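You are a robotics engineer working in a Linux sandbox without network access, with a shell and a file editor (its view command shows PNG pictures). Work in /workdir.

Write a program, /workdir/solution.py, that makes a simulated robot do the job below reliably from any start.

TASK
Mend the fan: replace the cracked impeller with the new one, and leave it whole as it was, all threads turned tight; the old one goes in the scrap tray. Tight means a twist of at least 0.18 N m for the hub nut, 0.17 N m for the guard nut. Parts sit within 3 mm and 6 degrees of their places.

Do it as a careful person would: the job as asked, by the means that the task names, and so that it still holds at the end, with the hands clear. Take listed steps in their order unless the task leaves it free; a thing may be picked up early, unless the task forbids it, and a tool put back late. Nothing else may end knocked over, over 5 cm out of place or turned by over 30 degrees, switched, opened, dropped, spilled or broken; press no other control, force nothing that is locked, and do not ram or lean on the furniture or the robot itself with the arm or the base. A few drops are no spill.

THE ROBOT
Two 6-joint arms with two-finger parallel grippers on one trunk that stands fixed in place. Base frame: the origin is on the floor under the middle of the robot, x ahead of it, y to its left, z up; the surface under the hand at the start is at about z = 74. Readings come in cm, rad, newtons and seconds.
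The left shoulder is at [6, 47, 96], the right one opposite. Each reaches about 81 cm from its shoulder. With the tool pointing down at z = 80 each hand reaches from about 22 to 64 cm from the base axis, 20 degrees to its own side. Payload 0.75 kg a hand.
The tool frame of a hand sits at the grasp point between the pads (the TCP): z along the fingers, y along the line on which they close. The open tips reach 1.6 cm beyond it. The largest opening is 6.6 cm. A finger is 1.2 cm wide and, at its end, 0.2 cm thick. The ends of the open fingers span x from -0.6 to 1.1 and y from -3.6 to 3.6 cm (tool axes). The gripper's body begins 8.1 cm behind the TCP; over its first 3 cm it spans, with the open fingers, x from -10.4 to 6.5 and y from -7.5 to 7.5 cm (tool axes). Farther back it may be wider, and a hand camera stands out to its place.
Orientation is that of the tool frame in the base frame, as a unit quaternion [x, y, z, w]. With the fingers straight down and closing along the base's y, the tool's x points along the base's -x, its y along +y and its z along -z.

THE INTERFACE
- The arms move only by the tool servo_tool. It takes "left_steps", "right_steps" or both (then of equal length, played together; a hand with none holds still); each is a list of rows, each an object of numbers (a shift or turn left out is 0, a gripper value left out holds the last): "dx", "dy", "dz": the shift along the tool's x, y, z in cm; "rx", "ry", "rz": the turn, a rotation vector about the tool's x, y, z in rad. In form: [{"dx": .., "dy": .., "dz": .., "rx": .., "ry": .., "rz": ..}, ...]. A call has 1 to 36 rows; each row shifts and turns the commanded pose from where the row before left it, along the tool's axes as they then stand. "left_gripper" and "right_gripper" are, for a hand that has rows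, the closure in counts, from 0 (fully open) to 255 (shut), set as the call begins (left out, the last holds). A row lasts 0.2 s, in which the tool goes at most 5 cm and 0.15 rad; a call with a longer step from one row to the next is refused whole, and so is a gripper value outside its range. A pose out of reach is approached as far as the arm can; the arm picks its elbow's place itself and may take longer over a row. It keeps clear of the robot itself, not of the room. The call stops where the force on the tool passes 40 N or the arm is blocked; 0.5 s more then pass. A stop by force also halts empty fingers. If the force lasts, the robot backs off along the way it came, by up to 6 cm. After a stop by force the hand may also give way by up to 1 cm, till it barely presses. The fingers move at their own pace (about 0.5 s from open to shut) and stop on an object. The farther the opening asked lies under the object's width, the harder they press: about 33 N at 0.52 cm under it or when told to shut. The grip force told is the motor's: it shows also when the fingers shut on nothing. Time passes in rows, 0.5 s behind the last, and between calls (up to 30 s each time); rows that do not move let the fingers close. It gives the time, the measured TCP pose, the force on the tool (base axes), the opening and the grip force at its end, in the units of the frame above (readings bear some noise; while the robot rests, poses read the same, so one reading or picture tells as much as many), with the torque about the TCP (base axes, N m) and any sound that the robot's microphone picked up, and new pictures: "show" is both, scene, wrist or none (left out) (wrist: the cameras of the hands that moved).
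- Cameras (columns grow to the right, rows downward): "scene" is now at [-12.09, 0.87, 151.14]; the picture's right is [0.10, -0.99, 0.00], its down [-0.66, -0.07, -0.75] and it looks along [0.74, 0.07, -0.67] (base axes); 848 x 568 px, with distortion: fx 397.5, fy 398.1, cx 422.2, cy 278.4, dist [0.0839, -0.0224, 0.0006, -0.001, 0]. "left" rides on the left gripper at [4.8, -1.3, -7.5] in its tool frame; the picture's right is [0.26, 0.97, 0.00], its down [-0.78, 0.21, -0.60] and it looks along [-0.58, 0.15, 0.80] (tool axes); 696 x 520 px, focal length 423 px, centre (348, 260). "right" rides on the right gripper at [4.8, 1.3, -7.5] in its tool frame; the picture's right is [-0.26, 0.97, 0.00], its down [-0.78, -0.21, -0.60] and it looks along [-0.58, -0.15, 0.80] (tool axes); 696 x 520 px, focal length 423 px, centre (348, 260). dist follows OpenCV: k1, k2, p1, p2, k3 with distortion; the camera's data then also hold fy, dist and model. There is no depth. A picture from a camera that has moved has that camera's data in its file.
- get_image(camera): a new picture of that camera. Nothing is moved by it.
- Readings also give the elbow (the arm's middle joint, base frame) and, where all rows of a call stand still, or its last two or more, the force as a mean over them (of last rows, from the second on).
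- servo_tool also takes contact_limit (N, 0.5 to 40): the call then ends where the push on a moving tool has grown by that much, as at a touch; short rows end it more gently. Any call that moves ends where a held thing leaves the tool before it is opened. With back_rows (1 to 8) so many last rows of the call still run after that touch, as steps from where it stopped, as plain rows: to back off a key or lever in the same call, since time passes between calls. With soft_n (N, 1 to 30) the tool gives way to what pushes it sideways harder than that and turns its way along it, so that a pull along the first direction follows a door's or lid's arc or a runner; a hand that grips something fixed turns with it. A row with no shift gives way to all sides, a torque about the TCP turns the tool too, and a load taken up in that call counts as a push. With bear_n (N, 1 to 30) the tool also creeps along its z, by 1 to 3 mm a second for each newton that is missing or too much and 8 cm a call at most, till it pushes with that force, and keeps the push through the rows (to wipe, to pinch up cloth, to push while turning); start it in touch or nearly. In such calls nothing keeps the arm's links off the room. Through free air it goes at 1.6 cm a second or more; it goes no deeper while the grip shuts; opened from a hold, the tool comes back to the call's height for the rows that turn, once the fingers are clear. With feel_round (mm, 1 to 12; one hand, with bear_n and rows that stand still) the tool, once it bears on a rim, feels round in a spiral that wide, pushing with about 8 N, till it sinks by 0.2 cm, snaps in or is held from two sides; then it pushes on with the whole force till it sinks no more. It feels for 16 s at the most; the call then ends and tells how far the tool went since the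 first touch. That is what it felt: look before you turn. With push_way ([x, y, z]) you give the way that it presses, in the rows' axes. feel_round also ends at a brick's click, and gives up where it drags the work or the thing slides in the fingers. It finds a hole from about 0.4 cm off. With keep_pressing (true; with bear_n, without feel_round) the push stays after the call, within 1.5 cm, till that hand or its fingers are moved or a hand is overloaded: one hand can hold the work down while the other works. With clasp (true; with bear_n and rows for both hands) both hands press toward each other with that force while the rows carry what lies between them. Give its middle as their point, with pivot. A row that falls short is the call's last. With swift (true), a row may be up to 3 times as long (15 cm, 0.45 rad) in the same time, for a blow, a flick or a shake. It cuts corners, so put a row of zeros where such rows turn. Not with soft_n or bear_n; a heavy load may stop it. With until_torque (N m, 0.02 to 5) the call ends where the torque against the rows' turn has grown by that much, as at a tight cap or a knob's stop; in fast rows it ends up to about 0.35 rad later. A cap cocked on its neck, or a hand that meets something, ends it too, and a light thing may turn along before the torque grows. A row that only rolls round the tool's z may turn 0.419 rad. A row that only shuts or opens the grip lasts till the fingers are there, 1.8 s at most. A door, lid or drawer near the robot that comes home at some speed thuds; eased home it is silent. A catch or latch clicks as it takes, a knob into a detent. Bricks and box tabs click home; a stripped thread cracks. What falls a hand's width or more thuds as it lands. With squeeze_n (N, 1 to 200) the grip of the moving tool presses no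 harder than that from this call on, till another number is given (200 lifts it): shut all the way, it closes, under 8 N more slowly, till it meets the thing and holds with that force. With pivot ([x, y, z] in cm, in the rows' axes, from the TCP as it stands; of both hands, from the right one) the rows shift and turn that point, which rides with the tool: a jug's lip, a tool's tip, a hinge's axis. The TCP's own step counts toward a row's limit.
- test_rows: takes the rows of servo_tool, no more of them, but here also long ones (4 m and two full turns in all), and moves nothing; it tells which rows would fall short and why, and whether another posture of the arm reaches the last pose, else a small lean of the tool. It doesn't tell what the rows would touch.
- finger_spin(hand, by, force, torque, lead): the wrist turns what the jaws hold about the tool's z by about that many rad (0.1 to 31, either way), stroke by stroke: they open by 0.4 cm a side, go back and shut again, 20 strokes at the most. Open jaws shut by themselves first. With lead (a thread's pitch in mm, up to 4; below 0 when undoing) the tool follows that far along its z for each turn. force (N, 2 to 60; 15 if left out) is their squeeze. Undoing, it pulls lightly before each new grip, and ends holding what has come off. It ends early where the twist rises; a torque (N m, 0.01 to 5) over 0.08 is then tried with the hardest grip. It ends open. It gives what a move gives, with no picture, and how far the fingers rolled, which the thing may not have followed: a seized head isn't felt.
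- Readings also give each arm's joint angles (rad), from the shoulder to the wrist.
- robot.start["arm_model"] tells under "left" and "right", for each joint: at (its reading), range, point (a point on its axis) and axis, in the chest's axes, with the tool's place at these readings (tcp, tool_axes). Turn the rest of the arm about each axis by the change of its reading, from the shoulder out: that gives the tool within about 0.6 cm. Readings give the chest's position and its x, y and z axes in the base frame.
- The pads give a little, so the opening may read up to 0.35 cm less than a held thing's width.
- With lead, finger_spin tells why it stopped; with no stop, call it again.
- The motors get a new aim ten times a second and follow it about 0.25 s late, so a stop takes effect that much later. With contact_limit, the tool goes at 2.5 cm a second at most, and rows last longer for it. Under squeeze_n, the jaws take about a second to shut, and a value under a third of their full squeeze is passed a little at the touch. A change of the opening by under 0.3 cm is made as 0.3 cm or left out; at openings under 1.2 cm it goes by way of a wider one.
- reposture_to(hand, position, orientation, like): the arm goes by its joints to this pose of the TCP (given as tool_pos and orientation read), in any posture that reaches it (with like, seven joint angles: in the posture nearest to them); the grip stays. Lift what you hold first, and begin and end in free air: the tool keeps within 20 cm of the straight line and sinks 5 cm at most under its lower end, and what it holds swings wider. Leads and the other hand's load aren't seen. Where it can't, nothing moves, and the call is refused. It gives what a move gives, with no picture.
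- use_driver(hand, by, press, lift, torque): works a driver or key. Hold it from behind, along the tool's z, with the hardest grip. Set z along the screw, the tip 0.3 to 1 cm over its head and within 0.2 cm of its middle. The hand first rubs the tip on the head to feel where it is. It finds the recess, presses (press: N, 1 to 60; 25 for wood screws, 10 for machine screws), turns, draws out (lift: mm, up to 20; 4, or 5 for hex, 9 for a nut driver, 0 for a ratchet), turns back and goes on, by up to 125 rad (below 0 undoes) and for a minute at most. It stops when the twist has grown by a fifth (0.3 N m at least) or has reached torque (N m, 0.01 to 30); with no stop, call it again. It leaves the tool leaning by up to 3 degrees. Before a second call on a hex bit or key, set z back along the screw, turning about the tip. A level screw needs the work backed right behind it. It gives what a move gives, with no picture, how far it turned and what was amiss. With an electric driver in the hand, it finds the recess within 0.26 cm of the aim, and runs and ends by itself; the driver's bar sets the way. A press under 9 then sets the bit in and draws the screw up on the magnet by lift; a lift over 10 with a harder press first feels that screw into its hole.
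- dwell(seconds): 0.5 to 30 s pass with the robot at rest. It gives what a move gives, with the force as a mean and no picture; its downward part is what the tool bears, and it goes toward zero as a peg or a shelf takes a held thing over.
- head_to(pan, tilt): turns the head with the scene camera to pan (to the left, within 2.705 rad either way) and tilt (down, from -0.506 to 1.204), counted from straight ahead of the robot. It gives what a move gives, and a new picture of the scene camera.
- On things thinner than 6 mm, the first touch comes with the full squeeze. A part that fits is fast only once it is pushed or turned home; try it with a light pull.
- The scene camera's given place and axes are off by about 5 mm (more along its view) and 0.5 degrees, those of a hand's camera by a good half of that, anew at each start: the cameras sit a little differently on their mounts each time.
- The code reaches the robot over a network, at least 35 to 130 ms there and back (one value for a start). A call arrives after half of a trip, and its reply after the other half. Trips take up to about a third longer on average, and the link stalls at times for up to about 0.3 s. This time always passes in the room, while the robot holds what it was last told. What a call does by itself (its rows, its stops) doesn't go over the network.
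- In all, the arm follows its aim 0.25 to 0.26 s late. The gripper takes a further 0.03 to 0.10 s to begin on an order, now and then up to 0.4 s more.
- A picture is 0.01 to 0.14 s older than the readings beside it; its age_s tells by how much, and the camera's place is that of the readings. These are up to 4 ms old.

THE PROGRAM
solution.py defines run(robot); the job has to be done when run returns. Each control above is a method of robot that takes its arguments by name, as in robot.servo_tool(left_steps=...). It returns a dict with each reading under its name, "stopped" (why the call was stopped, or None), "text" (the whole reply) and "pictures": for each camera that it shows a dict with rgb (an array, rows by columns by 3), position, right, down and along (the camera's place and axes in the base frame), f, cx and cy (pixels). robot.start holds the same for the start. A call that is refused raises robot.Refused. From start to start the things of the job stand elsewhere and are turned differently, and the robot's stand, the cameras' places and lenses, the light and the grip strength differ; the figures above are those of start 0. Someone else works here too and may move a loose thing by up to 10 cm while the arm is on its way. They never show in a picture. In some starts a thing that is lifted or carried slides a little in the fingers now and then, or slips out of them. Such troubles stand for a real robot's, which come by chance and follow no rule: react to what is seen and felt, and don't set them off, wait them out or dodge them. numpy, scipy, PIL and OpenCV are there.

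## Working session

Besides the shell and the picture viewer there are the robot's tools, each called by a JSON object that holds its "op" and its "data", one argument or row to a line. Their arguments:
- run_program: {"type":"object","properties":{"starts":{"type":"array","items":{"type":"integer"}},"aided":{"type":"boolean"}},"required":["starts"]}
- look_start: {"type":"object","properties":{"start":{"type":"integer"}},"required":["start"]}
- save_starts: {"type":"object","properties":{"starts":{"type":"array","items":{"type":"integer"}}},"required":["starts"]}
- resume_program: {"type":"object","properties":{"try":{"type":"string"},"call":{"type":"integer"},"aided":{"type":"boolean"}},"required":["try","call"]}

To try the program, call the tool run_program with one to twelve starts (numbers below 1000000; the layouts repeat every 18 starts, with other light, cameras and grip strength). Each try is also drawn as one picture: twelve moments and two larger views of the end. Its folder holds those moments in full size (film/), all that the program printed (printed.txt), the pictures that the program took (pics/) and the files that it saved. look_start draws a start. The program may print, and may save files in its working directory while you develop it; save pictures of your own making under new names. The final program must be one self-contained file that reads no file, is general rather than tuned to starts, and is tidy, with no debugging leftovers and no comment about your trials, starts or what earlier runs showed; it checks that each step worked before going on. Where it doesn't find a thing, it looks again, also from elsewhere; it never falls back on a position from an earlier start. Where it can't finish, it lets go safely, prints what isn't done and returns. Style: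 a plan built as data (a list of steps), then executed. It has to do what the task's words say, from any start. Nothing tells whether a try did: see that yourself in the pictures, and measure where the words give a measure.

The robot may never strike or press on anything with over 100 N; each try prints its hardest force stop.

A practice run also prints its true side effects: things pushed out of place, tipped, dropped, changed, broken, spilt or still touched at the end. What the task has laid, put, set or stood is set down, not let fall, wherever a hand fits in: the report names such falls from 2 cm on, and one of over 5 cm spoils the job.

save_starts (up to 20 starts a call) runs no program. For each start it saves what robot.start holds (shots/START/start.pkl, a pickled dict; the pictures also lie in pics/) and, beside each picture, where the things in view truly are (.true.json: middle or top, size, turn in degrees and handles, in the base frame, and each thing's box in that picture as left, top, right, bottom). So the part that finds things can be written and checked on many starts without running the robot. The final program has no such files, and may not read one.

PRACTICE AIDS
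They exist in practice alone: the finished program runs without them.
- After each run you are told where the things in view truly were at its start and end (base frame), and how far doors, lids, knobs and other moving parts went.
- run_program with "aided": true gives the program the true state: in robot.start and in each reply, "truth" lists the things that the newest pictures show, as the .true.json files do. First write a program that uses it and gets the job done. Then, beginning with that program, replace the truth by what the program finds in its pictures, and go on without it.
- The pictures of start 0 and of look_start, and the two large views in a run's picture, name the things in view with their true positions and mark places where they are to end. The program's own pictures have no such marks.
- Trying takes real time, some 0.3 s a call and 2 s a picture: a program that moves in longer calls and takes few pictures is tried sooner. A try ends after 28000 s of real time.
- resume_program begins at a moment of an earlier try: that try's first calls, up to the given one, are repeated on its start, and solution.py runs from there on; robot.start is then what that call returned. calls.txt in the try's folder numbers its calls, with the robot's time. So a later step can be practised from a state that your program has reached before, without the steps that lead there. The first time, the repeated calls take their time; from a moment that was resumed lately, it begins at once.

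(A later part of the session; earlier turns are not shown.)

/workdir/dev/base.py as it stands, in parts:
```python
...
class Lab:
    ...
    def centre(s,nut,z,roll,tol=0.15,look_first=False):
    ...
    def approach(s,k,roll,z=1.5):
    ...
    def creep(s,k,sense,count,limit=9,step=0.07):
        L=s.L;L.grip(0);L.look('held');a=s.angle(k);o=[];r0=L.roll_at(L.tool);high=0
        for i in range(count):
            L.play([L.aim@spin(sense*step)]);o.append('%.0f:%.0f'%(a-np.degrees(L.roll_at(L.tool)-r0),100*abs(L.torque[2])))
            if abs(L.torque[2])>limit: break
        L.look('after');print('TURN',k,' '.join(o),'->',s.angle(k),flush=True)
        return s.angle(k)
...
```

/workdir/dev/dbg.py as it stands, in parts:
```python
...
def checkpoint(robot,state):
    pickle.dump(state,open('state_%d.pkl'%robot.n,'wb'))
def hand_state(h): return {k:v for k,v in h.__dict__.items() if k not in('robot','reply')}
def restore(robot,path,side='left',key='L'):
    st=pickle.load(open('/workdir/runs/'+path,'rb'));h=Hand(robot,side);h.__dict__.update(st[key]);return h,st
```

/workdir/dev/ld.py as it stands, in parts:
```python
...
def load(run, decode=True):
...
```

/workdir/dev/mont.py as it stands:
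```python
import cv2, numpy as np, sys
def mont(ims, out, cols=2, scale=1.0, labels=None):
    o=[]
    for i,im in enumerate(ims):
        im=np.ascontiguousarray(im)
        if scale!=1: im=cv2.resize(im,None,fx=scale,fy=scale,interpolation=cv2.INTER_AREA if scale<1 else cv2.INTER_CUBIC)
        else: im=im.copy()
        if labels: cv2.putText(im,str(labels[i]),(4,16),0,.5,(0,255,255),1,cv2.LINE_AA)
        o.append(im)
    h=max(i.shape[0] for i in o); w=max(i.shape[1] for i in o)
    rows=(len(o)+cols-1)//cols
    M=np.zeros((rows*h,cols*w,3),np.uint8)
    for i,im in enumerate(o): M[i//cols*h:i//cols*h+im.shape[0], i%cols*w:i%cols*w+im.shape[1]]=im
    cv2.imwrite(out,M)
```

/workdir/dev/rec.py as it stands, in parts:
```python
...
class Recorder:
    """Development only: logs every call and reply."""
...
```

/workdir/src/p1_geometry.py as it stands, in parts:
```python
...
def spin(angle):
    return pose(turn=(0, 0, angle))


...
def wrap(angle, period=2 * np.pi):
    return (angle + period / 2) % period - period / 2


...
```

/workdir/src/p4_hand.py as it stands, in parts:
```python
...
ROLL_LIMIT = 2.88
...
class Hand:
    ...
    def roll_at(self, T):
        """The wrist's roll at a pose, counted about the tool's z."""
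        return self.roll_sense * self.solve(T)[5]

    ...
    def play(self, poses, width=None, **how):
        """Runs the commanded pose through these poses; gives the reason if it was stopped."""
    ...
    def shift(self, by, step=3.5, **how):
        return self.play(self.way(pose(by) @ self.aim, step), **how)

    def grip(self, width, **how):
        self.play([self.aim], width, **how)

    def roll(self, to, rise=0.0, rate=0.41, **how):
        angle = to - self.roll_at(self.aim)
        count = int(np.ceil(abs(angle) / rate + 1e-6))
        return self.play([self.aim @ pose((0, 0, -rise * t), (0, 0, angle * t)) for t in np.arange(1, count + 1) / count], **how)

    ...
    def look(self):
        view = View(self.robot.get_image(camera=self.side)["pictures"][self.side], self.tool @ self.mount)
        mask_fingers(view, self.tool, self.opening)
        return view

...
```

```bash
cd /workdir && cat dev/base.py; echo -------; cat dev/base2.py; echo ------; cat dev/e32.py; cat dev/dbg.py dev/rec.py mk.sh
```

```text
FANSP=(1,1,1,.06,.06,.1)
NUTSP=(.4,.4,.3,.001,.001,.001)
class Lab:
    def __init__(s,robot):
        s.robot=robot=Recorder(robot)
        s.L,s.R=L,R=Hand(robot,'left'),Hand(robot,'right')
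        fr=things(robot.start['truth'],'fan frame')[0];fan=pose(np.r_[fr['centre'][:2],74],(0,0,np.radians(fr['yaw']+90)))
        R.move(pose((30,-40,105))@spin(np.pi)@DOWNWARD)
        L.move(L.rolled(pose((38,45,98))@DOWNWARD,0))
        L.calibrate()
        L.move(L.rolled(pose(fan[:3,3]+[0,0,28])@DOWNWARD,0),width=3.2)
        s.on=[0,1,2];s.rise=[0,0,0]
        s.fan=locate(L.look('top'),closed_fan(s.on),fan,FANSP,60,(-.08,0,.08),(-1,0,1)).pose
        s.variant=int(os.getcwd().split('start')[-1].split('/')[0])//18
    def angle(s,k):
        t=s.robot.truth;fr=things(t,'fan frame')
        N=[n for n in things(t,'guard nut') if length(np.array(n['centre'][:2])-(s.fan@post(k))[:2,3])<5]
        return wrap(N[0]['yaw']-fr[0]['yaw'],360) if N and fr else np.nan
    def centre(s,nut,z,roll,tol=0.15,look_first=False):
        L=s.L
        for i in range(4):
            def goal(): return L.rolled(nut@pose((0,0,z+FINGER_TIP))@DOWNWARD,roll)@pose((0.08,0,0))
            if i or not look_first: L.settle(goal(),tol,tries=2)
            f=locate(L.look('open'),guard_nut,nut,NUTSP,18)
            if f.support<0.5: raise Trouble('lost')
            nut=f.pose;e=difference(L.tool,goal())
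            if length(e[:2])<tol and abs(e[2])<1.5*tol: break
        return nut
    def approach(s,k,roll,z=1.5):
        L=s.L
        def at(z): return L.within_roll(s.fan@post(k,z+FINGER_TIP)@DOWNWARD)
        L.move(at(16),width=3.2)
        L.settle(at(14),0.3,2)
        s.fan=locate(L.look('nut'),closed_fan(s.on),s.fan,FANSP,24).pose
        nut=s.fan@post(k,D.nut_seat+s.rise[k])
        L.roll(roll)
        nut=s.centre(nut,2.7,roll,0.2)
        return s.centre(nut,z,roll)
    def radial_roll(s,k):
        return min((s.L.roll_at(s.fan@post(k,14)@spin(a)@DOWNWARD) for a in (np.pi/2,-np.pi/2)),key=abs)
    def loosen(s,k,turns=2):
        L=s.L;nut=s.approach(k,ROLL_LIMIT)
        for t in range(4):
            L.grip(0);r0=L.roll_at(L.tool);low=0
            for i in range(16):
                L.play([L.aim@spin(-0.08)])
                low=low+1 if abs(L.torque[2])<0.13 else 0
                if low>=3 and i>=12: break
            if low>=3: break
            L.grip(3.2);L.roll(ROLL_LIMIT);nut=s.centre(nut,1.5,ROLL_LIMIT,0.2,True)
        L.roll(-ROLL_LIMIT,0.08)
        for n in range(turns-1):
            L.grip(3.2);L.roll(ROLL_LIMIT);nut=s.centre(lifted(nut,.09),1.5,ROLL_LIMIT,0.25,True);L.grip(0);L.roll(-ROLL_LIMIT,0.09)
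        L.grip(3.2);L.look('loose');print('loosened',k,t,s.angle(k),flush=True);L.shift((0,0,3));s.rise[k]=0.09*turns
    def creep(s,k,sense,count,limit=9,step=0.07):
        L=s.L;L.grip(0);L.look('held');a=s.angle(k);o=[];r0=L.roll_at(L.tool);high=0
        for i in range(count):
            L.play([L.aim@spin(sense*step)]);o.append('%.0f:%.0f'%(a-np.degrees(L.roll_at(L.tool)-r0),100*abs(L.torque[2])))
            if abs(L.torque[2])>limit: break
        L.look('after');print('TURN',k,' '.join(o),'->',s.angle(k),flush=True)
        return s.angle(k)
    def knob(s,k):
        L=s.L
        def at(z): return L.within_roll(s.fan@spin(k*2*np.pi/3)@pose((0,0,z+FINGER_TIP))@DOWNWARD)
        L.move(at(18),width=5.2);L.settle(at(15.5),0.2,2)
        s.fan=locate(L.look('knob'),closed_fan(s.on),s.fan,FANSP,24).pose
        L.settle(at(13.4),0.1);L.grip(0)
-------
FANSP=(1,1,1,.06,.06,.1)
NUTSP=(.4,.4,.3,.001,.001,.001)
def ring_points(r,*zs): return np.concatenate([circle(r,z,16).points for z in zs])
NUT_HULL=[np.r_[ring_points(D.nut_r,D.nut_head,D.nut_top),ring_points(0.8,0)]]
HUBNUT_HULL=[np.r_[ring_points(D.hub_nut_r,D.hub_nut_head,D.hub_nut_top),ring_points(1.1,0)]]
IMP_HULL=[ring_points(D.hub_r,0,D.hub_top)]+[apply(spin(k*2*np.pi/5),np.r_[blade_corners(),[[1.6,-1.5,0.3],[2.1,-0.3,2.1]]]) for k in range(5)]
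class Asm:
    def __init__(s,robot,state='023_start10/state_235.pkl'):
        s.robot=robot=Recorder(robot)
        s.L,st=restore(robot,state);s.fan=st['fan'];s.st=st
    def up(s,z=97):
        s.L.shift((0,0,z-s.L.aim[2,3]))
    def centre(s,shape,T,z,roll,tol=0.15,look_first=False,sp=NUTSP,reach=18,turns=(0,)):
        L=s.L
        for i in range(4):
            def goal(): return L.rolled(T@pose((0,0,z+FINGER_TIP))@DOWNWARD,roll)@pose((0.06,0,0))
            if i or not look_first: L.settle(goal(),tol,tries=2)
            f=locate(L.look('open'),shape,T,sp,reach,turns)
            if f.support<0.5: raise Trouble('lost %.2f'%f.support)
            T=f.pose;e=difference(L.tool,goal())
            if length(e[:2])<tol and abs(e[2])<1.5*tol: break
        return T
    def take_nut(s,shape,xy,width,z,roll=-2.8):
        L=s.L;s.up()
        T=pose(np.r_[xy,74],s.fan[:3,:3])
        L.move(L.rolled(pose(np.r_[xy,97])@DOWNWARD,roll),width=width)
        L.move(L.rolled(T@pose((0,0,7))@DOWNWARD,roll));L.grip(width)
        f=locate(L.look('find'),shape,T,(1,1,1,.001,.001,.001),60,lifts=(-1,0,1));T=f.pose;print('found',f.support,T[:3,3])
        T=s.centre(shape,T,2.7,roll,0.2);T=s.centre(shape,T,z,roll,0.1)
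        L.grip(0);held=inverse(L.tool)@T;L.shift((0,0,3),1);
        f=refine([(L.look('held'),shape)],L.tool@held,NUTSP);s.held=inverse(L.tool)@f.pose;print('held',f.support,held[:3,3],s.held[:3,3],L.opening)
        s.up()
    def masked(s,hulls,tag):
        v=s.L.look(tag)
        for h in hulls: v.mask(v.project(apply(s.L.tool@s.held,h)))
        return v
    def over(s,shape,hulls,place,z,roll,tol=0.06):
        L=s.L
        for i in range(4):
            def goal(): return L.rolled(s.fan@place@pose((0,0,z))@inverse(s.held),roll)
            L.settle(goal(),tol,tries=3)
            f=locate(s.masked(hulls,'over'),shape,s.fan,(.5,.5,.5,.02,.02,.03),18)
            print('  over %.2f'%f.support,f.count,show6(difference(f.pose@place,s.fan@place)),end='');s.fan=f.pose
            e=difference(L.tool@s.held,s.fan@place@pose((0,0,z)));print(' e',e[:3])
            if length(e[:2])<tol: break
BAND=np.abs(STICTION)
def onesided(L,T,k=2.6,n=4,gain=0.8):
    slope=L.forward(L.solve(T))[1]
    down=np.linalg.solve(slope,np.r_[0,0,-1,0,0,0])
    sense=np.where(np.abs(down)>0.001,np.sign(down),1)
    back=-slope@(sense*BAND)*k
    goal=nudged(T,L.lag)
    L.play(L.way(nudged(goal,back))+[nudged(goal,back)]+[nudged(goal,back*(1-t)) for t in np.arange(1,n+1)/n])
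    miss=difference(T,L.tool);L.lag=L.lag+miss*(1 if length(miss[:3])>0.25 else 0.5)
    return miss
def extra(L): return L.reply['text'].split('head pan')[1].split('\n',1)[1:],L.reply['stopped']
def carrying(L,part,held,roll):
    """tool pose that puts the held round part at part, wrist at roll"""
    T=part@inverse(held)
    return part@spin(L.roll_at(T)-roll)@inverse(held)

def tap(L,T,press,k=2.6,n=4):
    slope=L.forward(L.solve(T))[1]
    down=np.linalg.solve(slope,np.r_[0,0,-1,0,0,0])
    sense=np.where(np.abs(down)>0.001,np.sign(down),1)
    back=-slope@(sense*BAND)*k
    goal=nudged(T,L.lag);hover=lifted(goal,0.4)
    L.play([lifted(L.aim,z) for z in (1,2,2)]+[nudged(hover,back)]*2+[nudged(hover,back*(1-t)) for t in (.3,.6,.85,1)]+[lifted(goal,z) for z in np.linspace(0.22,-press,5)])
    miss=difference(T,L.tool);L.lag[:2]+=0.5*miss[:2];L.lag[5]+=0.5*miss[5]
    return -miss
def lower(L,force=3,step=0.1,count=15):
    f0=L.force[2]
    for i in range(count):
        L.shift((0,0,-step))
        if L.force[2]-f0>force: return True
def hunt(L,T,sigma=0.1,hole=0.05,count=15,press=0.25,aside=0.5):
    onesided(L,T@pose((0,aside,-0.5)));onesided(L,T@pose((0,aside,-0.4)));lower(L)
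    first=difference(L.tool,T);top=first[2];print('top',first[:3],'%.1f'%L.force[2])
    ray=(T@L.mount)[:3,3]-(T@pose((0,0,3)))[:3,3];T=pose(ray*top/ray[2]*np.array([-1,-1,1])*[-1,-1,1])@T
    g=np.stack(np.meshgrid(*[np.arange(-.3,.301,.01)]*2),-1);chance=np.exp(-(g**2).sum(2)/2/sigma**2)
    for i in range(count):
        aim=g.reshape(-1,2)[ndimage.gaussian_filter(chance,4).argmax()]
        d=tap(L,pose(np.r_[aim,0])@T,press);at=aim+d[:2];print('  tap',aim,at,'%.2f %.1f'%(d[2],L.force[2]),end=' ')
        if L.force[2]<3.5: lower(L,3,0.1,3);d[2]=difference(L.tool,T)[2];print('%.2f %.1f'%(d[2],L.force[2]),end=' ')
        print(flush=True)
        if d[2]<-0.12: return at
        chance*=1-0.9/(1+(np.linalg.norm(g-at,axis=2)/hole)**6)
def guard_hulls():
    H=[ring_points(D.knob_r,D.knob_foot,D.knob_top)]+[apply(post(k),ring_points(D.eyelet_r,D.rim_top,D.eyelet_top)) for k in range(3)]
    for r,z in zip(D.ring_r,D.ring_z):
        p=circle(r,z,30).points;H+=list(np.stack([p,np.roll(p,1,0)],1))
    b=np.c_[[2]+D.ring_r,np.zeros(7),D.ring_z[:1]+D.ring_z]
    for k in range(6):
        p=apply(spin(k*np.pi/3),b);H+=list(np.stack([p[1:],p[:-1]],1))
    return H
GUARD_HULL=guard_hulls()
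def screw(s,shape,nut,width,tips,limit=0.3,coarse=5,count=10):
    L=s.L
    for n in range(count):
        if n>=coarse:
            o=[];r0=L.roll_at(L.tool);step=0.25
            while L.roll_at(L.aim)+step<2.92:
                L.play([L.aim@spin(step)]);o.append('%.0f:%.0f'%(np.degrees(L.roll_at(L.tool)-r0),100*L.torque[2]))
                if abs(L.torque[2])>0.13: step=0.05
                if abs(L.torque[2])>limit: break
            print(' '.join(o))
        else: L.roll(ROLL_LIMIT,-0.09*(n>0))
        tq=L.torque[2];print(n,'stroke',L.force,'%.2f'%tq)
        if n==0:
            for i in range(7):
                L.shift((0,0,0.3))
                if L.force[2]<-6: break
            else: raise Trouble('not on')
            L.shift((0,0,-0.3*i))
        L.grip(width);L.roll(-ROLL_LIMIT)
        nut=s.centre(shape,nut,max(tips,12.1-(inverse(s.fan)@nut)[2,3] if tips>1.2 else 0),-ROLL_LIMIT,0.2,True)
        print('  nut %.2f'%(inverse(s.fan)@nut)[2,3],[(t['centre'],t['yaw']) for t in L.robot.truth if 'nut' in t['name'] and length(np.array(t['centre'][:2])-nut[:2,3])<2])
        if abs(tq)>limit or n==count-1: break
        L.grip(0)
    L.shift((0,0,4))
GSP=(.6,.6,.6,.1,.1,.05)
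def refine_at(sights,T,spread,z,**kw):
    up=pose((0,0,z));f=refine([(v,mounted(inverse(up),sh)) for v,sh in sights],T@up,spread,**kw);return f._replace(pose=f.pose@inverse(up))
def take_guard(s,G):
    L=s.L
    def at(z): return G@spin(np.pi)@pose((0,0,z+FINGER_TIP))@DOWNWARD
    s.up();L.move(lifted(at(13.4),97-at(13.4)[2,3]),width=5.2);L.move(at(19));L.grip(5.2)
    f=locate(L.look('guard'),loose_guard,G,FANSP,45,(-.1,0,.1),(-1,0,1));G=f.pose;print('guard',f.support,G[:3,3])
    L.settle(at(15.5),0.15);f=refine_at([(L.look('guard'),loose_guard)],G,GSP,12);G=f.pose
    L.settle(at(13.4),0.1);L.grip(0);held=inverse(L.tool)@G;L.shift((0,0,3),1)
    f=refine_at([(L.look('held'),loose_guard)],L.tool@held,GSP,13.5);s.held=inverse(L.tool)@f.pose;print('held',f.support,show6(difference(s.held@pose((0,0,13.5)),held@pose((0,0,13.5)))))
    s.up()
------
def run(robot):
    s=Asm(robot,'039_start10/state_82.pkl');L=s.L
    for k,xy in ((2,(50.4,47.7)),(1,(55.4,43.7)),(0,(45.2,52))):
        s.take_nut(guard_nut,xy,3.2,1.25)
        L.move(L.rolled(s.fan@post(k,22)@DOWNWARD,-ROLL_LIMIT))
        P=post(k)
        def rel(): return (inverse(s.fan@P)@L.tool@s.held)[:3,3]
        def goal(z): return carrying(L,s.fan@P@pose((0,0,z)),s.held,-ROLL_LIMIT)
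        for z in (3.5,0.6):
            onesided(L,goal(D.stud_top+z));onesided(L,goal(D.stud_top+z));v=s.masked(NUT_HULL,'over')
            f=locate(v,together(plate,loose_guard),s.fan,(.5,.5,.5,.02,.02,.03),18);print('%.2f'%f.support,f.count,show6(difference(f.pose@post(k,11),s.fan@post(k,11))));s.fan=f.pose
            if z>2:
                f=locate(v,stud,s.fan@P,(.15,.15,.001,.0001,.0001,.0001),9);P=inverse(s.fan)@f.pose;print('stud %.2f'%f.support,f.count,(inverse(post(k))@P)[:3,3])
        print('tool x',(inverse(s.fan@post(k))@L.tool)[:3,0])
        at=hunt(L,goal(D.stud_top));print('hole',at,rel())
        if at is None: return
        screw(s,guard_nut,L.tool@s.held,3.2,1.3,count=5)
        checkpoint(s.robot,dict(L=hand_state(L),fan=s.fan))
np.set_printoptions(precision=2, suppress=True, linewidth=200)
def show6(d): return '%s %s'%(d[:3],np.degrees(d[3:]).round(1))
def say(h,tag,T=None):
    r=h.reply; extra=r['text'].split('head pan')[1].split('\n',1)[1:]
    print(tag,'#%d'%h.robot.n,'t',r['time_s'],'p',h.tool[:3,3],'err',show6(difference(h.tool,h.aim if T is None else T)),'q6 %.2f'%h.joints[5],'F',h.force,'T',h.torque,'w',h.opening,r['stopped'] or '',extra or '',flush=True)
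def things(tr,name): return [t for t in tr or [] if t['name']==name]
def truth(h,*names):
    print('   truth',[(t['name'][-5:],t.get('centre'),t['yaw'],t.get('tilt')) for t in h.robot.truth or [] if t['name'] in names],flush=True)
_look=Hand.look
def _look2(self,tag=''):
    v=_look(self); self.robot.note('pic',tag,v.camera,self.tool,self.opening); return v
Hand.look=_look2
import pickle, os, glob
def checkpoint(robot,state):
    pickle.dump(state,open('state_%d.pkl'%robot.n,'wb'))
def hand_state(h): return {k:v for k,v in h.__dict__.items() if k not in('robot','reply')}
def restore(robot,path,side='left',key='L'):
    st=pickle.load(open('/workdir/runs/'+path,'rb'));h=Hand(robot,side);h.__dict__.update(st[key]);return h,st
import pickle as _pk, cv2 as _cv, os as _os
class Recorder:
    """Development only: logs every call and reply."""
    def __init__(self, robot):
        self._r, self.start, self.Refused, self.n = robot, robot.start, robot.Refused, 0
        self.truth=robot.start.get('truth'); self._f = open('rec.pkl', 'wb'); self._put('start', {}, robot.start)
        if len(robot.start.get('pictures') or {})<3:
            self.start=dict(robot.start); self.start['pictures']={c:self.get_image(camera=c)['pictures'][c] for c in ('left','right','scene')}
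    def _put(self, name, kw, r):
        r = dict(r)
        if r.get('pictures'):
            r['pictures'] = {c: dict(p, rgb=_cv.imencode('.png', p['rgb'])[1]) for c, p in r['pictures'].items()}
        _pk.dump((name, kw, r), self._f); self._f.flush()
    def note(self, *a):
        _pk.dump(('note', a, {}), self._f); self._f.flush()
    def __getattr__(self, name):
        def call(**kw):
            r = getattr(self._r, name)(**kw); self.n += 1
            self._put(name, kw, r)
            if r.get('pictures'): self.truth=r.get('truth')
            return r
        return call
#!/bin/bash
# mk.sh dev/eN.py : experiment build
cd /workdir; cat dev/rec.py src/p[1-4]*.py dev/dbg.py "$@" > solution.py; python3 -c "import solution"
```

```bash
cd /workdir && cat dev/lab.py dev/sh.py dev/ld.py dev/top.py; cat runs/041_start10/printed.txt; tail -30 runs/041_start10/calls.txt | cut -c1-260; ls runs/041_start10
```

```text
import sys,time,pickle,json; sys.path.insert(0,'/workdir/dev')
from sh import pics,load,mont
import glob
for _f in sorted(glob.glob('/workdir/src/p[1-4]*.py')): exec(open(_f).read())
np.set_printoptions(precision=2,suppress=True,linewidth=200)
def campose(p): return pose(p['position'],np.stack([p['right'],p['down'],p['along']],1))
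def draw(v,items,k=1,g=0.7,crop=None):
    im=cv2.resize((255*(v.rgb[:,:,::-1]/255.)**g).astype(np.uint8),None,fx=k,fy=k,interpolation=cv2.INTER_CUBIC)
    for n,(shape,T) in enumerate(items):
        for u in v.trace(shape,T)[1]: cv2.circle(im,tuple(np.round(((u+.5)*k-.5)*8).astype(int)),7,[(0,255,0),(0,255,255),(255,0,255)][n%3],-1,cv2.LINE_AA,3)
    if crop: im=im[int(crop[0]*k):int(crop[1]*k),int(crop[2]*k):int(crop[3]*k)]
    return im
def show6(d): return '%s %s'%(d[:3],np.degrees(d[3:]).round(1))
def bundle(jobs,keys,reaches,spread=(2,2,2,.2,.2,.2),verbose=True):
    """jobs: list of [views, shape, T]; keys: names in D or (name,index)"""
    def bump(k,d):
        if isinstance(k,tuple): getattr(D,k[0])[k[1]]+=d
        else: setattr(D,k,getattr(D,k)+d)
    nk=len(keys)
    for reach in reaches:
        H=np.zeros((nk+6*len(jobs),)*2);b=np.zeros(len(H))
        for i,(views,shape,T) in enumerate(jobs):
          for v in views:
            off,cl,wt,S=v.match(shape,T,reach);e,u,n,_=v.trace(shape,T);Jk=[]
            for k in keys:
                bump(k,1e-6);u2=v.trace(shape,T)[1];bump(k,-1e-6)
                Jk.append(((u2-u)*n).sum(1)/1e-6 if len(u2)==len(u) else 0*off)
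            Jm=np.c_[np.array(Jk).T,S];w=cl*wt/(1+(off/(0.35*reach))**2);ix=np.r_[:nk,nk+6*i:nk+6*i+6]
            H[np.ix_(ix,ix)]+=Jm.T@(Jm*w[:,None]);b[ix]+=Jm.T@(w*off)
        reg=np.r_[np.ones(nk)*20,np.tile(1/np.square(spread),len(jobs))]
        x=np.linalg.solve(H+np.diag(reg),b)
        for k,d in zip(keys,x): bump(k,d)
        for i,j in enumerate(jobs): j[2]=nudged(j[2],x[nk+6*i:nk+6*i+6])
    if verbose:
        for k in dict.fromkeys(k[0] if isinstance(k,tuple) else k for k in keys): print(k,np.round(getattr(D,k),3).tolist())
def views(run,side='left'):
    """recorded hand views with calibrated cameras"""
    E=load(run);out=[];n=0
    for i,(nm,kw,r) in enumerate(E):
        if nm not in('note','start'): n+=1
        if nm=='note' and kw[0]=='pic' and len(kw)>2:
            pr=E[i-1][2];cam=list(pr['pictures'])[0]
            if cam!=side: continue
            v=View(pr['pictures'][cam],kw[2]);v.tag,v.tool,v.opening,v.n,v.truth=kw[1],kw[3],kw[4],n,pr.get('truth')
            mask_fingers(v,v.tool,v.opening);out.append(v)
    return out
"""python3 dev/sh.py run [first last] : montage of wrist pictures"""
import sys; sys.path.insert(0,'/workdir/dev')
from ld import *; from mont import *
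def pics(run,cam=None):
    E=load(run); out=[]; n=0
    for i,(nm,kw,r) in enumerate(E):
        if nm not in('note','start'): n+=1
        if nm!='start':
            for c,p in (r.get('pictures') or {}).items():
                tag=E[i+1][1][1] if i+1<len(E) and E[i+1][0]=='note' and E[i+1][1][0]=='pic' else ''
                if cam is None or c==cam: out.append(dict(p,tag=tag,n=n,cam=c,truth=r.get('truth')))
    return out
if __name__=='__main__':
    import argparse
    a=argparse.ArgumentParser();a.add_argument('run');a.add_argument('sel',nargs='?',default=':');a.add_argument('-c',default='0,340,100,600');a.add_argument('-s',type=float,default=1);a.add_argument('-n',type=int,default=3);a.add_argument('-t',default='');a.add_argument('-g',type=float,default=0.75);a.add_argument('-cam',default='left')
    a=a.parse_args();P=pics(a.run,a.cam);P=list(enumerate(P))
    if a.t: P=[p for p in P if any(t in p[1]['tag'] for t in a.t.split(','))]
    P=eval('P['+a.sel+']') if ':' in a.sel else [P[int(i)] for i in a.sel.split(',')]
    y0,y1,x0,x1=map(int,a.c.split(','))
    mont([(255*(p['rgb'][y0:y1,x0:x1,::-1]/255.)**a.g).astype(np.uint8) for i,p in P],'/workdir/v/a.png',a.n,a.s,[f"{i} #{p['n']} {p['tag']}" for i,p in P])
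import pickle, cv2, glob, numpy as np
np.set_printoptions(precision=2, suppress=True, linewidth=200)
def load(run, decode=True):
    d = glob.glob(f'/workdir/runs/{int(run):03d}_*')[0] if str(run).isdigit() else run
    out=[]
    with open(d+'/rec.pkl','rb') as f:
        while True:
            try: e=pickle.load(f)
            except Exception: break
            if decode:
                for p in (e[2].get('pictures') or {}).values(): p['rgb']=cv2.imdecode(p['rgb'],1)
            out.append(e)
    return out
import json,pickle,numpy as np,cv2,sys
sys.path.insert(0,'dev')
from mont import *
def proj(c,P):
    d=np.asarray(P,float)-c['position']
    x=d@c['right'];y=d@c['down'];z=d@c['along']
    x=x/z;y=y/z
    if 'dist' in c:
        k1,k2,p1,p2,k3=c['dist'];r2=x*x+y*y;g=1+k1*r2+k2*r2*r2+k3*r2**3
        x,y=x*g+2*p1*x*y+p2*(r2+2*x*x),y*g+p1*(r2+2*y*y)+2*p2*x*y
    return np.stack([c['cx']+c['f']*x,c['cy']+c.get('fy',c['f'])*y],-1)
ims=[]
for s in range(18):
    t=json.load(open(f'shots/{s}/pics/000_scene.true.json'))['things']
    d=pickle.load(open(f'shots/{s}/start.pkl','rb'))
    D=lambda x,sg=1:round(float(np.hypot(x['centre'][0]-6,x['centre'][1]-47*sg)),1)
    g=lambda n:[x for x in t if x['name']==n]
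    print(s,'fan',D(g('fan frame')[0]),D(g('fan frame')[0],-1),'nuts',[(D(x),D(x,-1)) for x in g('guard nut')],'imp',D(g('new impeller')[0]),'tray',D(g('scrap tray')[0]),D(g('scrap tray')[0],-1))
    c=d['pictures']['scene'];k=3.5
    X,Y=np.meshgrid(95-np.arange(int(80*k))/k,90-np.arange(int(150*k))/k,indexing='ij')
    uv=proj(c,np.stack([X,Y,X*0+74],-1)).astype(np.float32)
    im=cv2.remap(c['rgb'][:,:,::-1].copy(),uv[...,0],uv[...,1],cv2.INTER_LINEAR)
    P=lambda x,y:(int((90-y)*k),int((95-x)*k))
    for sg in(1,-1): cv2.circle(im,P(6,47*sg),int(58*k),(0,255,0),1)
    for x in range(20,95,10): cv2.putText(im,str(x),P(x,90),0,.35,(0,255,255),1); cv2.line(im,P(x,90),P(x,87),(0,255,255))
    for y in range(-50,90,10): cv2.putText(im,str(y),P(16,y),0,.35,(0,255,255),1); cv2.line(im,P(15,y),P(18,y),(0,255,255))
    ims.append(im)
mont(ims,'v/a.png',3,1,list(range(18)))
found 0.9722222222087191 [50.19 47.79 73.85]
held 0.9599999999808001 [-0.11  0.04  2.95] [-0.09  0.01  2.97] 2.34
0.86 121 [0.06 0.   0.24] [ 0.5 -0.3 -0.1]
stud 0.61 44 [-0.04  0.01 -0.  ]
0.87 89 [ 0.03 -0.07  0.05] [ 0.2 -0.1  0.1]
tool x [0.59 0.81 0.01]
top [-0.48 -0.31 -0.17] 2.5
  tap [0. 0.] [0.07 0.05] -0.20 4.7 
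hole [0.07 0.05] [-0.1  -0.04 10.97]
0 stroke [ 1.  -0.3  4.1] 0.04
  nut 11.02 [([42.7, 15.7, 86.2], -156.0)]
1 stroke [ 2.2 -1.3 -0.6] 0.05
  nut 10.94 [([42.7, 15.7, 86.1], -125.0)]
2 stroke [-0.1  0.3 -0.4] 0.00
  nut 10.87 [([42.7, 15.7, 86.0], -93.0)]
3 stroke [-0.3  0.6 -0.4] 0.09
  nut 10.72 [([42.7, 15.7, 85.9], -62.0)]
4 stroke [0.5 0.3 0. ] 0.06
  nut 10.70 [([42.7, 15.7, 85.8], -31.0)]
found 0.9999999999861111 [55.28 43.99 73.89]
held 0.9199999999816001 [ 0.07 -0.08  3.  ] [-0.03  0.    3.02] 2.34
0.80 109 [-0.62  0.22 -0.53] [-0.1  0.6 -1.4]
stud 0.85 30 [ 0.03 -0.08 -0.  ]
0.80 75 [ 0.01 -0.12  0.06] [-0.1 -0.  -0. ]
tool x [-0.98 -0.2  -0.01]
top [-0.36 -0.49 -1.1 ] 1.0
  tap [0. 0.] [-0.04 -0.06] -0.27 3.1 -0.27 7.4 
hole [-0.04 -0.06] [0.47 0.3  9.97]
0 stroke [0.  1.4 0.5] 0.07
Traceback (most recent call last):
  File "solution.py", line 735, in run
    screw(s,guard_nut,L.tool@s.held,3.2,1.3,count=5)
    ~~~~~^^^^^^^^^^^^^^^^^^^^^^^^^^^^^^^^^^^^^^^^^^^
  File "solution.py", line 699, in screw
    else: raise Trouble('not on')
          ^^^^^^^^^^^^^^^^^^^^^^^
<run_path>.Trouble: not on
1182 1644.8 s servo_tool
1183 1646.7 s servo_tool
1184 1646.8 s get_image
1185 1648.7 s servo_tool
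1186 1650.6 s servo_tool
1187 1651.4 s servo_tool
1188 1652.2 s servo_tool
1189 1653.0 s servo_tool
1190 1653.8 s servo_tool
1191 1654.6 s servo_tool
1192 1655.4 s servo_tool
1193 1656.2 s servo_tool
1194 1657.0 s servo_tool
1195 1657.9 s servo_tool
1196 1658.7 s servo_tool
1197 1659.5 s servo_tool
1198 1660.3 s servo_tool
1199 1661.1 s servo_tool
1200 1661.9 s servo_tool
1201 1662.7 s servo_tool
1202 1666.2 s servo_tool
1203 1667.0 s servo_tool
1204 1670.6 s servo_tool
1205 1671.4 s servo_tool
1206 1672.2 s servo_tool
1207 1673.0 s servo_tool
1208 1673.8 s servo_tool
1209 1674.7 s servo_tool
1210 1675.5 s servo_tool
1211 1676.3 s servo_tool
calls.txt
film
film.png
pics
printed.txt
rec.pkl
solution.py
state_67.pkl
```

```bash
cd /workdir && python3 - <<'E'
import sys; sys.path.insert(0,'dev')
from ld import *
E=load('041',False);n=0
for nm,kw,r in E:
    if nm not in('note','start'): n+=1
    if nm=='servo_tool' and 78<=n<=88:
        print(n,len(kw['left_steps']),kw.get('left_gripper'),r['time_s'],r['left_tool_pos'],r['left_opening'],r['left_grip_force'],r['stopped'],r['text'].split('head pan')[1].split('\n',1)[1:])
E
cat runs/041_start10/*.txt | grep -i -E "slip|slid|drop|fell" | head
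```

```text
79 1 255 1634.2 [55.22, 43.71, 76.85] 2.34 33.0 None []
80 3 None 1635.4 [54.81, 43.75, 78.71] 2.34 33.7 None []
82 5 None 1637.2 [55.4, 43.74, 94.26] 0.0 24.8 stopped in row 5 (left hand): the held thing left the tool; the commanded pose is now the measured one ['stopped in row 5 (left hand): the held thing left the tool; the commanded pose is now the measured one']
83 6 None 1639.0 [40.81, 32.31, 97.3] 0.0 24.8 None []
84 6 None 1640.8 [40.92, 32.59, 93.86] 0.0 24.5 None []
85 6 None 1642.6 [40.11, 32.43, 92.35] 0.0 24.6 None []
87 6 None 1644.8 [39.76, 32.9, 88.89] 0.0 24.3 None []
88 6 None 1646.7 [39.54, 32.89, 88.77] 0.0 25.1 None []
```

```bash
cd /workdir
sed -e "s#039_start10/state_82.pkl#041_start10/state_67.pkl#" -e "s#((2,(50.4,47.7)),(1,(55.4,43.7)),(0,(45.2,52)))#((0,(45.2,52)),(1,(55.4,43.7)))#" -e "s#s.take_nut(guard_nut,xy,3.2,1.25)#s.take_nut(guard_nut,xy,3.2,1.25)\n        if L.opening<1.5: print('slipped');return#" dev/e32.py > dev/e33.py && ./mk.sh dev/base2.py dev/e33.py && cat dev/e33.py | head -8
```

```text
def run(robot):
    s=Asm(robot,'041_start10/state_67.pkl');L=s.L
    for k,xy in ((0,(45.2,52)),(1,(55.4,43.7))):
        s.take_nut(guard_nut,xy,3.2,1.25)
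        if L.opening<1.5: print('slipped');return
        L.move(L.rolled(s.fan@post(k,22)@DOWNWARD,-ROLL_LIMIT))
        P=post(k)
        def rel(): return (inverse(s.fan@P)@L.tool@s.held)[:3,3]
```

{"op": "resume_program", "data": {
  "try": "041_start10",
  "call": 1162,
  "aided": true
}}

```text
start 10: the program ran to its end; ended at 1827 s after 135 calls; force stops 0; side effects: none; picture: runs/042_start10/film.png
truly, at the start (base frame, cm): fan frame middle [44.7, 23.4, 79.7], turned -74.0 degrees; new impeller middle [67.6, 50.6, 76.0], turned -39.0 degrees; fan guard middle [45.7, 23.7, 86.3], turned -74.0 degrees; hub nut middle [44.7, 23.4, 85.0], turned -74.0 degrees; guard nut middle [54.2, 26.1, 85.7], turned -74.0 degrees; guard nut middle [37.6, 30.3, 85.7], turned -74.0 degrees; guard nut middle [42.3, 13.8, 85.7], turned -74.0 degrees; cracked impeller middle [44.7, 23.4, 81.8], turned -74.0 degrees; fan scrap top [43.4, -19.7, 74.4], turned -112.0 degrees; scrap tray middle [43.4, -19.7, 75.7], turned -112.0 degrees
truly, at the end (base frame, cm): fan frame middle [46.0, 25.1, 79.7], turned -79.0 degrees; new impeller middle [45.9, 25.1, 81.8], turned -73.0 degrees; fan guard middle [47.0, 25.2, 86.3], turned -79.0 degrees; hub nut middle [46.0, 25.1, 85.0], turned -110.0 degrees; guard nut middle [55.7, 26.9, 85.8], turned -33.0 degrees; guard nut middle [39.5, 32.6, 85.8], turned -25.0 degrees; guard nut middle [42.7, 15.7, 85.8], turned -31.0 degrees; cracked impeller middle [31.4, 3.0, 76.0], turned -93.0 degrees; fan scrap top [43.4, -19.7, 74.4], turned -112.0 degrees; scrap tray middle [43.4, -19.7, 75.7], turned -112.0 degrees
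found 0.9722222222087191 [45.   52.08 73.82]
held 0.9583333333133681 [0.01 0.03 3.02] [-0.09  0.01  3.04] 2.31
0.76 277 [-0.54  0.14 -0.43] [-0.3  0.7 -1. ]
stud 0.63 37 [ 0.18  0.   -0.  ]
0.75 223 [-0.04 -0.09 -0.03] [ 0.1 -0.  -0.1]
tool x [ 0.68 -0.73  0.  ]
top [-0.3  -0.42 -0.19] 5.5
  tap [0. 0.] [ 0.08 -0.15] -0.02 4.2 
  tap [0. 0.] [0.07 0.  ] -0.00 0.2 -0.16 7.1 
hole [0.07 0.  ] [-0.04  0.05 11.  ]
0 stroke [-1.1  1.8  5.1] 0.05
  nut 11.09 [([55.7, 26.9, 86.2], -158.0)]
1 stroke [0.1 0.7 0.3] 0.05
  nut 10.99 [([55.7, 26.9, 86.1], -126.0)]
2 stroke [-1.   0.4  0. ] 0.06
  nut 10.93 [([55.7, 26.9, 86.0], -95.0)]
3 stroke [-2.2  1.3  0.3] 0.07
  nut 10.79 [([55.7, 26.9, 85.9], -64.0)]
4 stroke [-0.5 -0.1  1.4] 0.10
  nut 10.71 [([55.7, 26.9, 85.8], -33.0)]
found 0.9999999999861111 [55.29 43.97 73.93]
held 0.9166666666475695 [ 0.1  -0.02  3.05] [-0.04  0.    3.11] 2.31
0.75 105 [-0.26 -0.18 -0.22] [0.4 0.1 0.2]
stud 0.67 45 [ 0.01 -0.14 -0.  ]
0.77 76 [-0.01 -0.06  0.  ] [-0.7 -0.   0. ]
tool x [-0.98 -0.18 -0.02]
top [-0.27 -0.46 -0.13] 6.6
  tap [0. 0.] [-0.04  0.01] -0.19 3.9 
hole [-0.04  0.01] [ 0.07  0.05 11.03]
0 stroke [0.1 1.1 0.1] 0.06
  nut 10.96 [([39.5, 32.6, 86.2], -149.0)]
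1 stroke [-3.3  1.6  0.2] 0.07
  nut 10.92 [([39.5, 32.6, 86.1], -119.0)]
2 stroke [-2.1  0.6  0.3] 0.08
  nut 10.76 [([39.5, 32.6, 86.0], -88.0)]
3 stroke [-0.1  0.5  1.8] 0.11
  nut 10.76 [([39.5, 32.6, 85.9], -56.0)]
4 stroke [-1.6  2.   5. ] 0.06
  nut 10.66 [([39.5, 32.6, 85.8], -25.0)]
```

```bash
cd /workdir && ls runs/042_start10 && cat > dev/e34.py <<'E'
class Tight(Lab):
    def __init__(s,robot,state):
        s.robot=robot=Recorder(robot)
        s.L,st=restore(robot,state);s.fan=st['fan'];s.on=[0,1,2];s.rise=st.get('rise',[0.1,0.1,0.1])
    def angle(s,k):
        return wrap(Lab.angle(s,k)-120*k,360)
def run(robot):
    s=Tight(robot,'042_start10/state_135.pkl');L=s.L
    for k in (1,2,0):
        nut=s.approach(k,-ROLL_LIMIT)
        L.grip(0);L.roll(ROLL_LIMIT,-0.09);print('6th',L.torque)
        L.grip(3.2);L.roll(-ROLL_LIMIT);nut=s.centre(nut,1.5,-ROLL_LIMIT,0.2,True)
        L.grip(3.2);L.look('six');print(k,s.angle(k));L.shift((0,0,3));s.rise[k]=0.05
    checkpoint(s.robot,dict(L=hand_state(L),fan=s.fan,rise=s.rise))
    for k in (1,2,0):
        nut=s.approach(k,-ROLL_LIMIT)
        L.grip(0);L.roll(-1.3,-0.02)
        s.creep(k,1,50,0.4,0.05)
        L.grip(3.2);L.look('done');print(k,s.angle(k));L.shift((0,0,3))
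E
./mk.sh dev/base.py dev/e34.py
```

```text
calls.txt
film
film.png
pics
printed.txt
rec.pkl
solution.py
state_135.pkl
state_72.pkl
```

{"op": "resume_program", "data": {
  "try": "042_start10",
  "call": 1297,
  "aided": true
}}

```text
start 10: the program ran to its end; ended at 2088 s after 204 calls; force stops 0; side effects: none; picture: runs/043_start10/film.png
truly, at the start (base frame, cm): fan frame middle [44.7, 23.4, 79.7], turned -74.0 degrees; new impeller middle [67.6, 50.6, 76.0], turned -39.0 degrees; fan guard middle [45.7, 23.7, 86.3], turned -74.0 degrees; hub nut middle [44.7, 23.4, 85.0], turned -74.0 degrees; guard nut middle [54.2, 26.1, 85.7], turned -74.0 degrees; guard nut middle [37.6, 30.3, 85.7], turned -74.0 degrees; guard nut middle [42.3, 13.8, 85.7], turned -74.0 degrees; cracked impeller middle [44.7, 23.4, 81.8], turned -74.0 degrees; fan scrap top [43.4, -19.7, 74.4], turned -112.0 degrees; scrap tray middle [43.4, -19.7, 75.7], turned -112.0 degrees
truly, at the end (base frame, cm): fan frame middle [46.0, 25.1, 79.7], turned -79.0 degrees; new impeller middle [45.9, 25.1, 81.8], turned -73.0 degrees; fan guard middle [47.0, 25.2, 86.3], turned -79.0 degrees; hub nut middle [46.0, 25.1, 85.0], turned -110.0 degrees; guard nut middle [55.7, 26.9, 85.7], turned 155.0 degrees; guard nut middle [39.5, 32.6, 85.7], turned 165.0 degrees; guard nut middle [42.7, 15.7, 85.7], turned -58.0 degrees; cracked impeller middle [31.4, 3.0, 76.0], turned -93.0 degrees; fan scrap top [43.4, -19.7, 74.4], turned -112.0 degrees; leaflet middle [82.4, 5.2, 87.3], turned -82.0 degrees; scrap tray middle [43.4, -19.7, 75.7], turned -112.0 degrees
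6th [-0.07  0.    0.04]
1 -36.0
6th [-0.25  0.08  0.04]
2 -161.0
6th [ 0.08 -0.01  0.06]
0 77.0
TURN 1 -129:0 -132:9 -134:5 -138:8 -140:8 -143:5 -146:5 -148:8 -151:7 -154:5 -158:3 -160:4 -163:7 -166:5 -169:8 -171:5 -174:9 -177:4 -180:6 -184:4 -186:9 -189:5 -191:2 -194:6 -197:2 -200:9 -203:0 -206:8 -209:5 -211:12 -214:11 -217:16 -220:21 -223:20 -225:25 -228:25 -231:32 -234:33 -236:36 -239:37 -242:43 -> 124.0
1 124.0
TURN 2 176:15 173:14 170:7 167:3 164:7 161:8 158:4 156:7 152:7 150:6 147:8 144:14 142:27 139:48 -> 139.0
2 139.0
TURN 0 -15:5 -18:5 -21:2 -23:3 -26:6 -29:2 -32:5 -35:8 -38:3 -41:8 -44:4 -46:6 -49:4 -52:7 -55:3 -58:7 -60:5 -64:3 -66:7 -69:8 -72:7 -75:8 -78:5 -81:5 -84:5 -86:10 -89:7 -92:4 -95:7 -98:9 -100:9 -104:15 -106:12 -109:20 -112:23 -114:25 -117:29 -120:33 -123:40 -126:43 -> -126.0
0 -126.0
```

```bash
cd /workdir && ls runs/043_start10
N=$(ls runs/043_start10 | grep state_); cat > dev/e35.py <<E
class Tight(Lab):
    def __init__(s,robot,state):
        s.robot=robot=Recorder(robot)
        s.L,st=restore(robot,state);s.fan=st['fan'];s.on=[0,1,2];s.rise=st.get('rise',[0.1,0.1,0.1])
    def angle(s,k):
        return wrap(Lab.angle(s,k)-120*k,360)
def run(robot):
    s=Tight(robot,'043_start10/$N');L=s.L
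    for k in (2,1,0):
        nut=s.approach(k,-ROLL_LIMIT)
        L.grip(0);L.roll(-2.6 if k==2 else -1.8,-0.0)
        for t in range(6):
            s.creep(k,1,int((1.0-L.roll_at(L.aim))/0.06),0.36,0.06)
            if L.roll_at(L.aim)>0.3: break
            L.play([L.aim@spin(-0.3)])
        L.grip(3.2);L.look('done');print(k,s.angle(k));L.shift((0,0,3))
E
./mk.sh dev/base.py dev/e35.py; echo $N
```

```text
calls.txt
film
film.png
pics
printed.txt
rec.pkl
solution.py
state_58.pkl
state_58.pkl
```

{"op": "resume_program", "data": {
  "try": "043_start10",
  "call": 1355,
  "aided": true
}}

```text
start 10: the program ran to its end; ended at 2113 s after 200 calls; force stops 0; side effects: none; picture: runs/044_start10/film.png
truly, at the start (base frame, cm): fan frame middle [44.7, 23.4, 79.7], turned -74.0 degrees; new impeller middle [67.6, 50.6, 76.0], turned -39.0 degrees; fan guard middle [45.7, 23.7, 86.3], turned -74.0 degrees; hub nut middle [44.7, 23.4, 85.0], turned -74.0 degrees; guard nut middle [54.2, 26.1, 85.7], turned -74.0 degrees; guard nut middle [37.6, 30.3, 85.7], turned -74.0 degrees; guard nut middle [42.3, 13.8, 85.7], turned -74.0 degrees; cracked impeller middle [44.7, 23.4, 81.8], turned -74.0 degrees; fan scrap top [43.4, -19.7, 74.4], turned -112.0 degrees; scrap tray middle [43.4, -19.7, 75.7], turned -112.0 degrees
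truly, at the end (base frame, cm): fan frame middle [46.0, 25.1, 79.7], turned -79.0 degrees; new impeller middle [45.9, 25.1, 81.8], turned -73.0 degrees; fan guard middle [47.1, 25.3, 86.3], turned -79.0 degrees; hub nut middle [46.0, 25.1, 85.0], turned -110.0 degrees; guard nut middle [55.7, 26.9, 85.7], turned -59.0 degrees; guard nut middle [39.5, 32.6, 85.7], turned 167.0 degrees; guard nut middle [42.7, 15.7, 85.7], turned 159.0 degrees; cracked impeller middle [31.4, 3.0, 76.0], turned -93.0 degrees; fan scrap top [43.4, -19.7, 74.4], turned -112.0 degrees; leaflet middle [82.4, 5.2, 87.3], turned -82.0 degrees; scrap tray middle [43.4, -19.7, 75.7], turned -112.0 degrees
TURN 2 -181:6 -184:6 -187:2 -191:5 -194:9 -198:3 -201:9 -205:5 -208:6 -211:7 -215:9 -218:6 -221:5 -225:5 -228:9 -232:6 -235:6 -239:5 -242:6 -245:6 -249:6 -252:8 -256:10 -259:7 -263:8 -266:9 -270:9 -273:7 -276:8 -280:8 -283:7 -287:6 -290:6 -294:9 -297:6 -301:8 -304:8 -307:8 -311:5 -314:5 -318:7 -321:19 -324:29 -328:7 -331:4 -335:8 -338:10 -342:9 -345:17 -349:19 -352:24 -355:28 -359:34 -362:38 -> -2.0
2 -2.0
TURN 1 -101:7 -104:6 -107:7 -111:6 -114:6 -118:7 -121:10 -125:4 -128:8 -132:4 -135:3 -138:5 -142:3 -145:8 -149:1 -152:7 -156:4 -159:7 -163:3 -166:8 -169:7 -173:7 -176:7 -180:4 -183:8 -187:5 -190:3 -194:8 -197:7 -200:6 -204:8 -207:6 -211:6 -214:10 -218:15 -221:15 -224:22 -227:29 -231:29 -234:34 -238:38 -> 126.0
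1 126.0
TURN 0 12:2 9:10 5:31 3:53 -> 4.0
TURN 0 16:5 13:6 10:9 6:19 4:52 -> 4.0
TURN 0 17:5 13:6 10:10 7:17 4:48 -> 4.0
TURN 0 16:6 13:4 10:4 6:17 4:47 -> 4.0
TURN 0 17:3 14:4 10:10 7:18 4:50 -> 4.0
TURN 0 17:0 14:5 10:8 7:21 4:46 -> 4.0
0 20.0
```

```bash
cd /workdir
python3 dev/sh.py runs/044_start10 -t done,open -c 100,330,200,480 -s 2 -n 3 0:9
```

```text
(no output)
```

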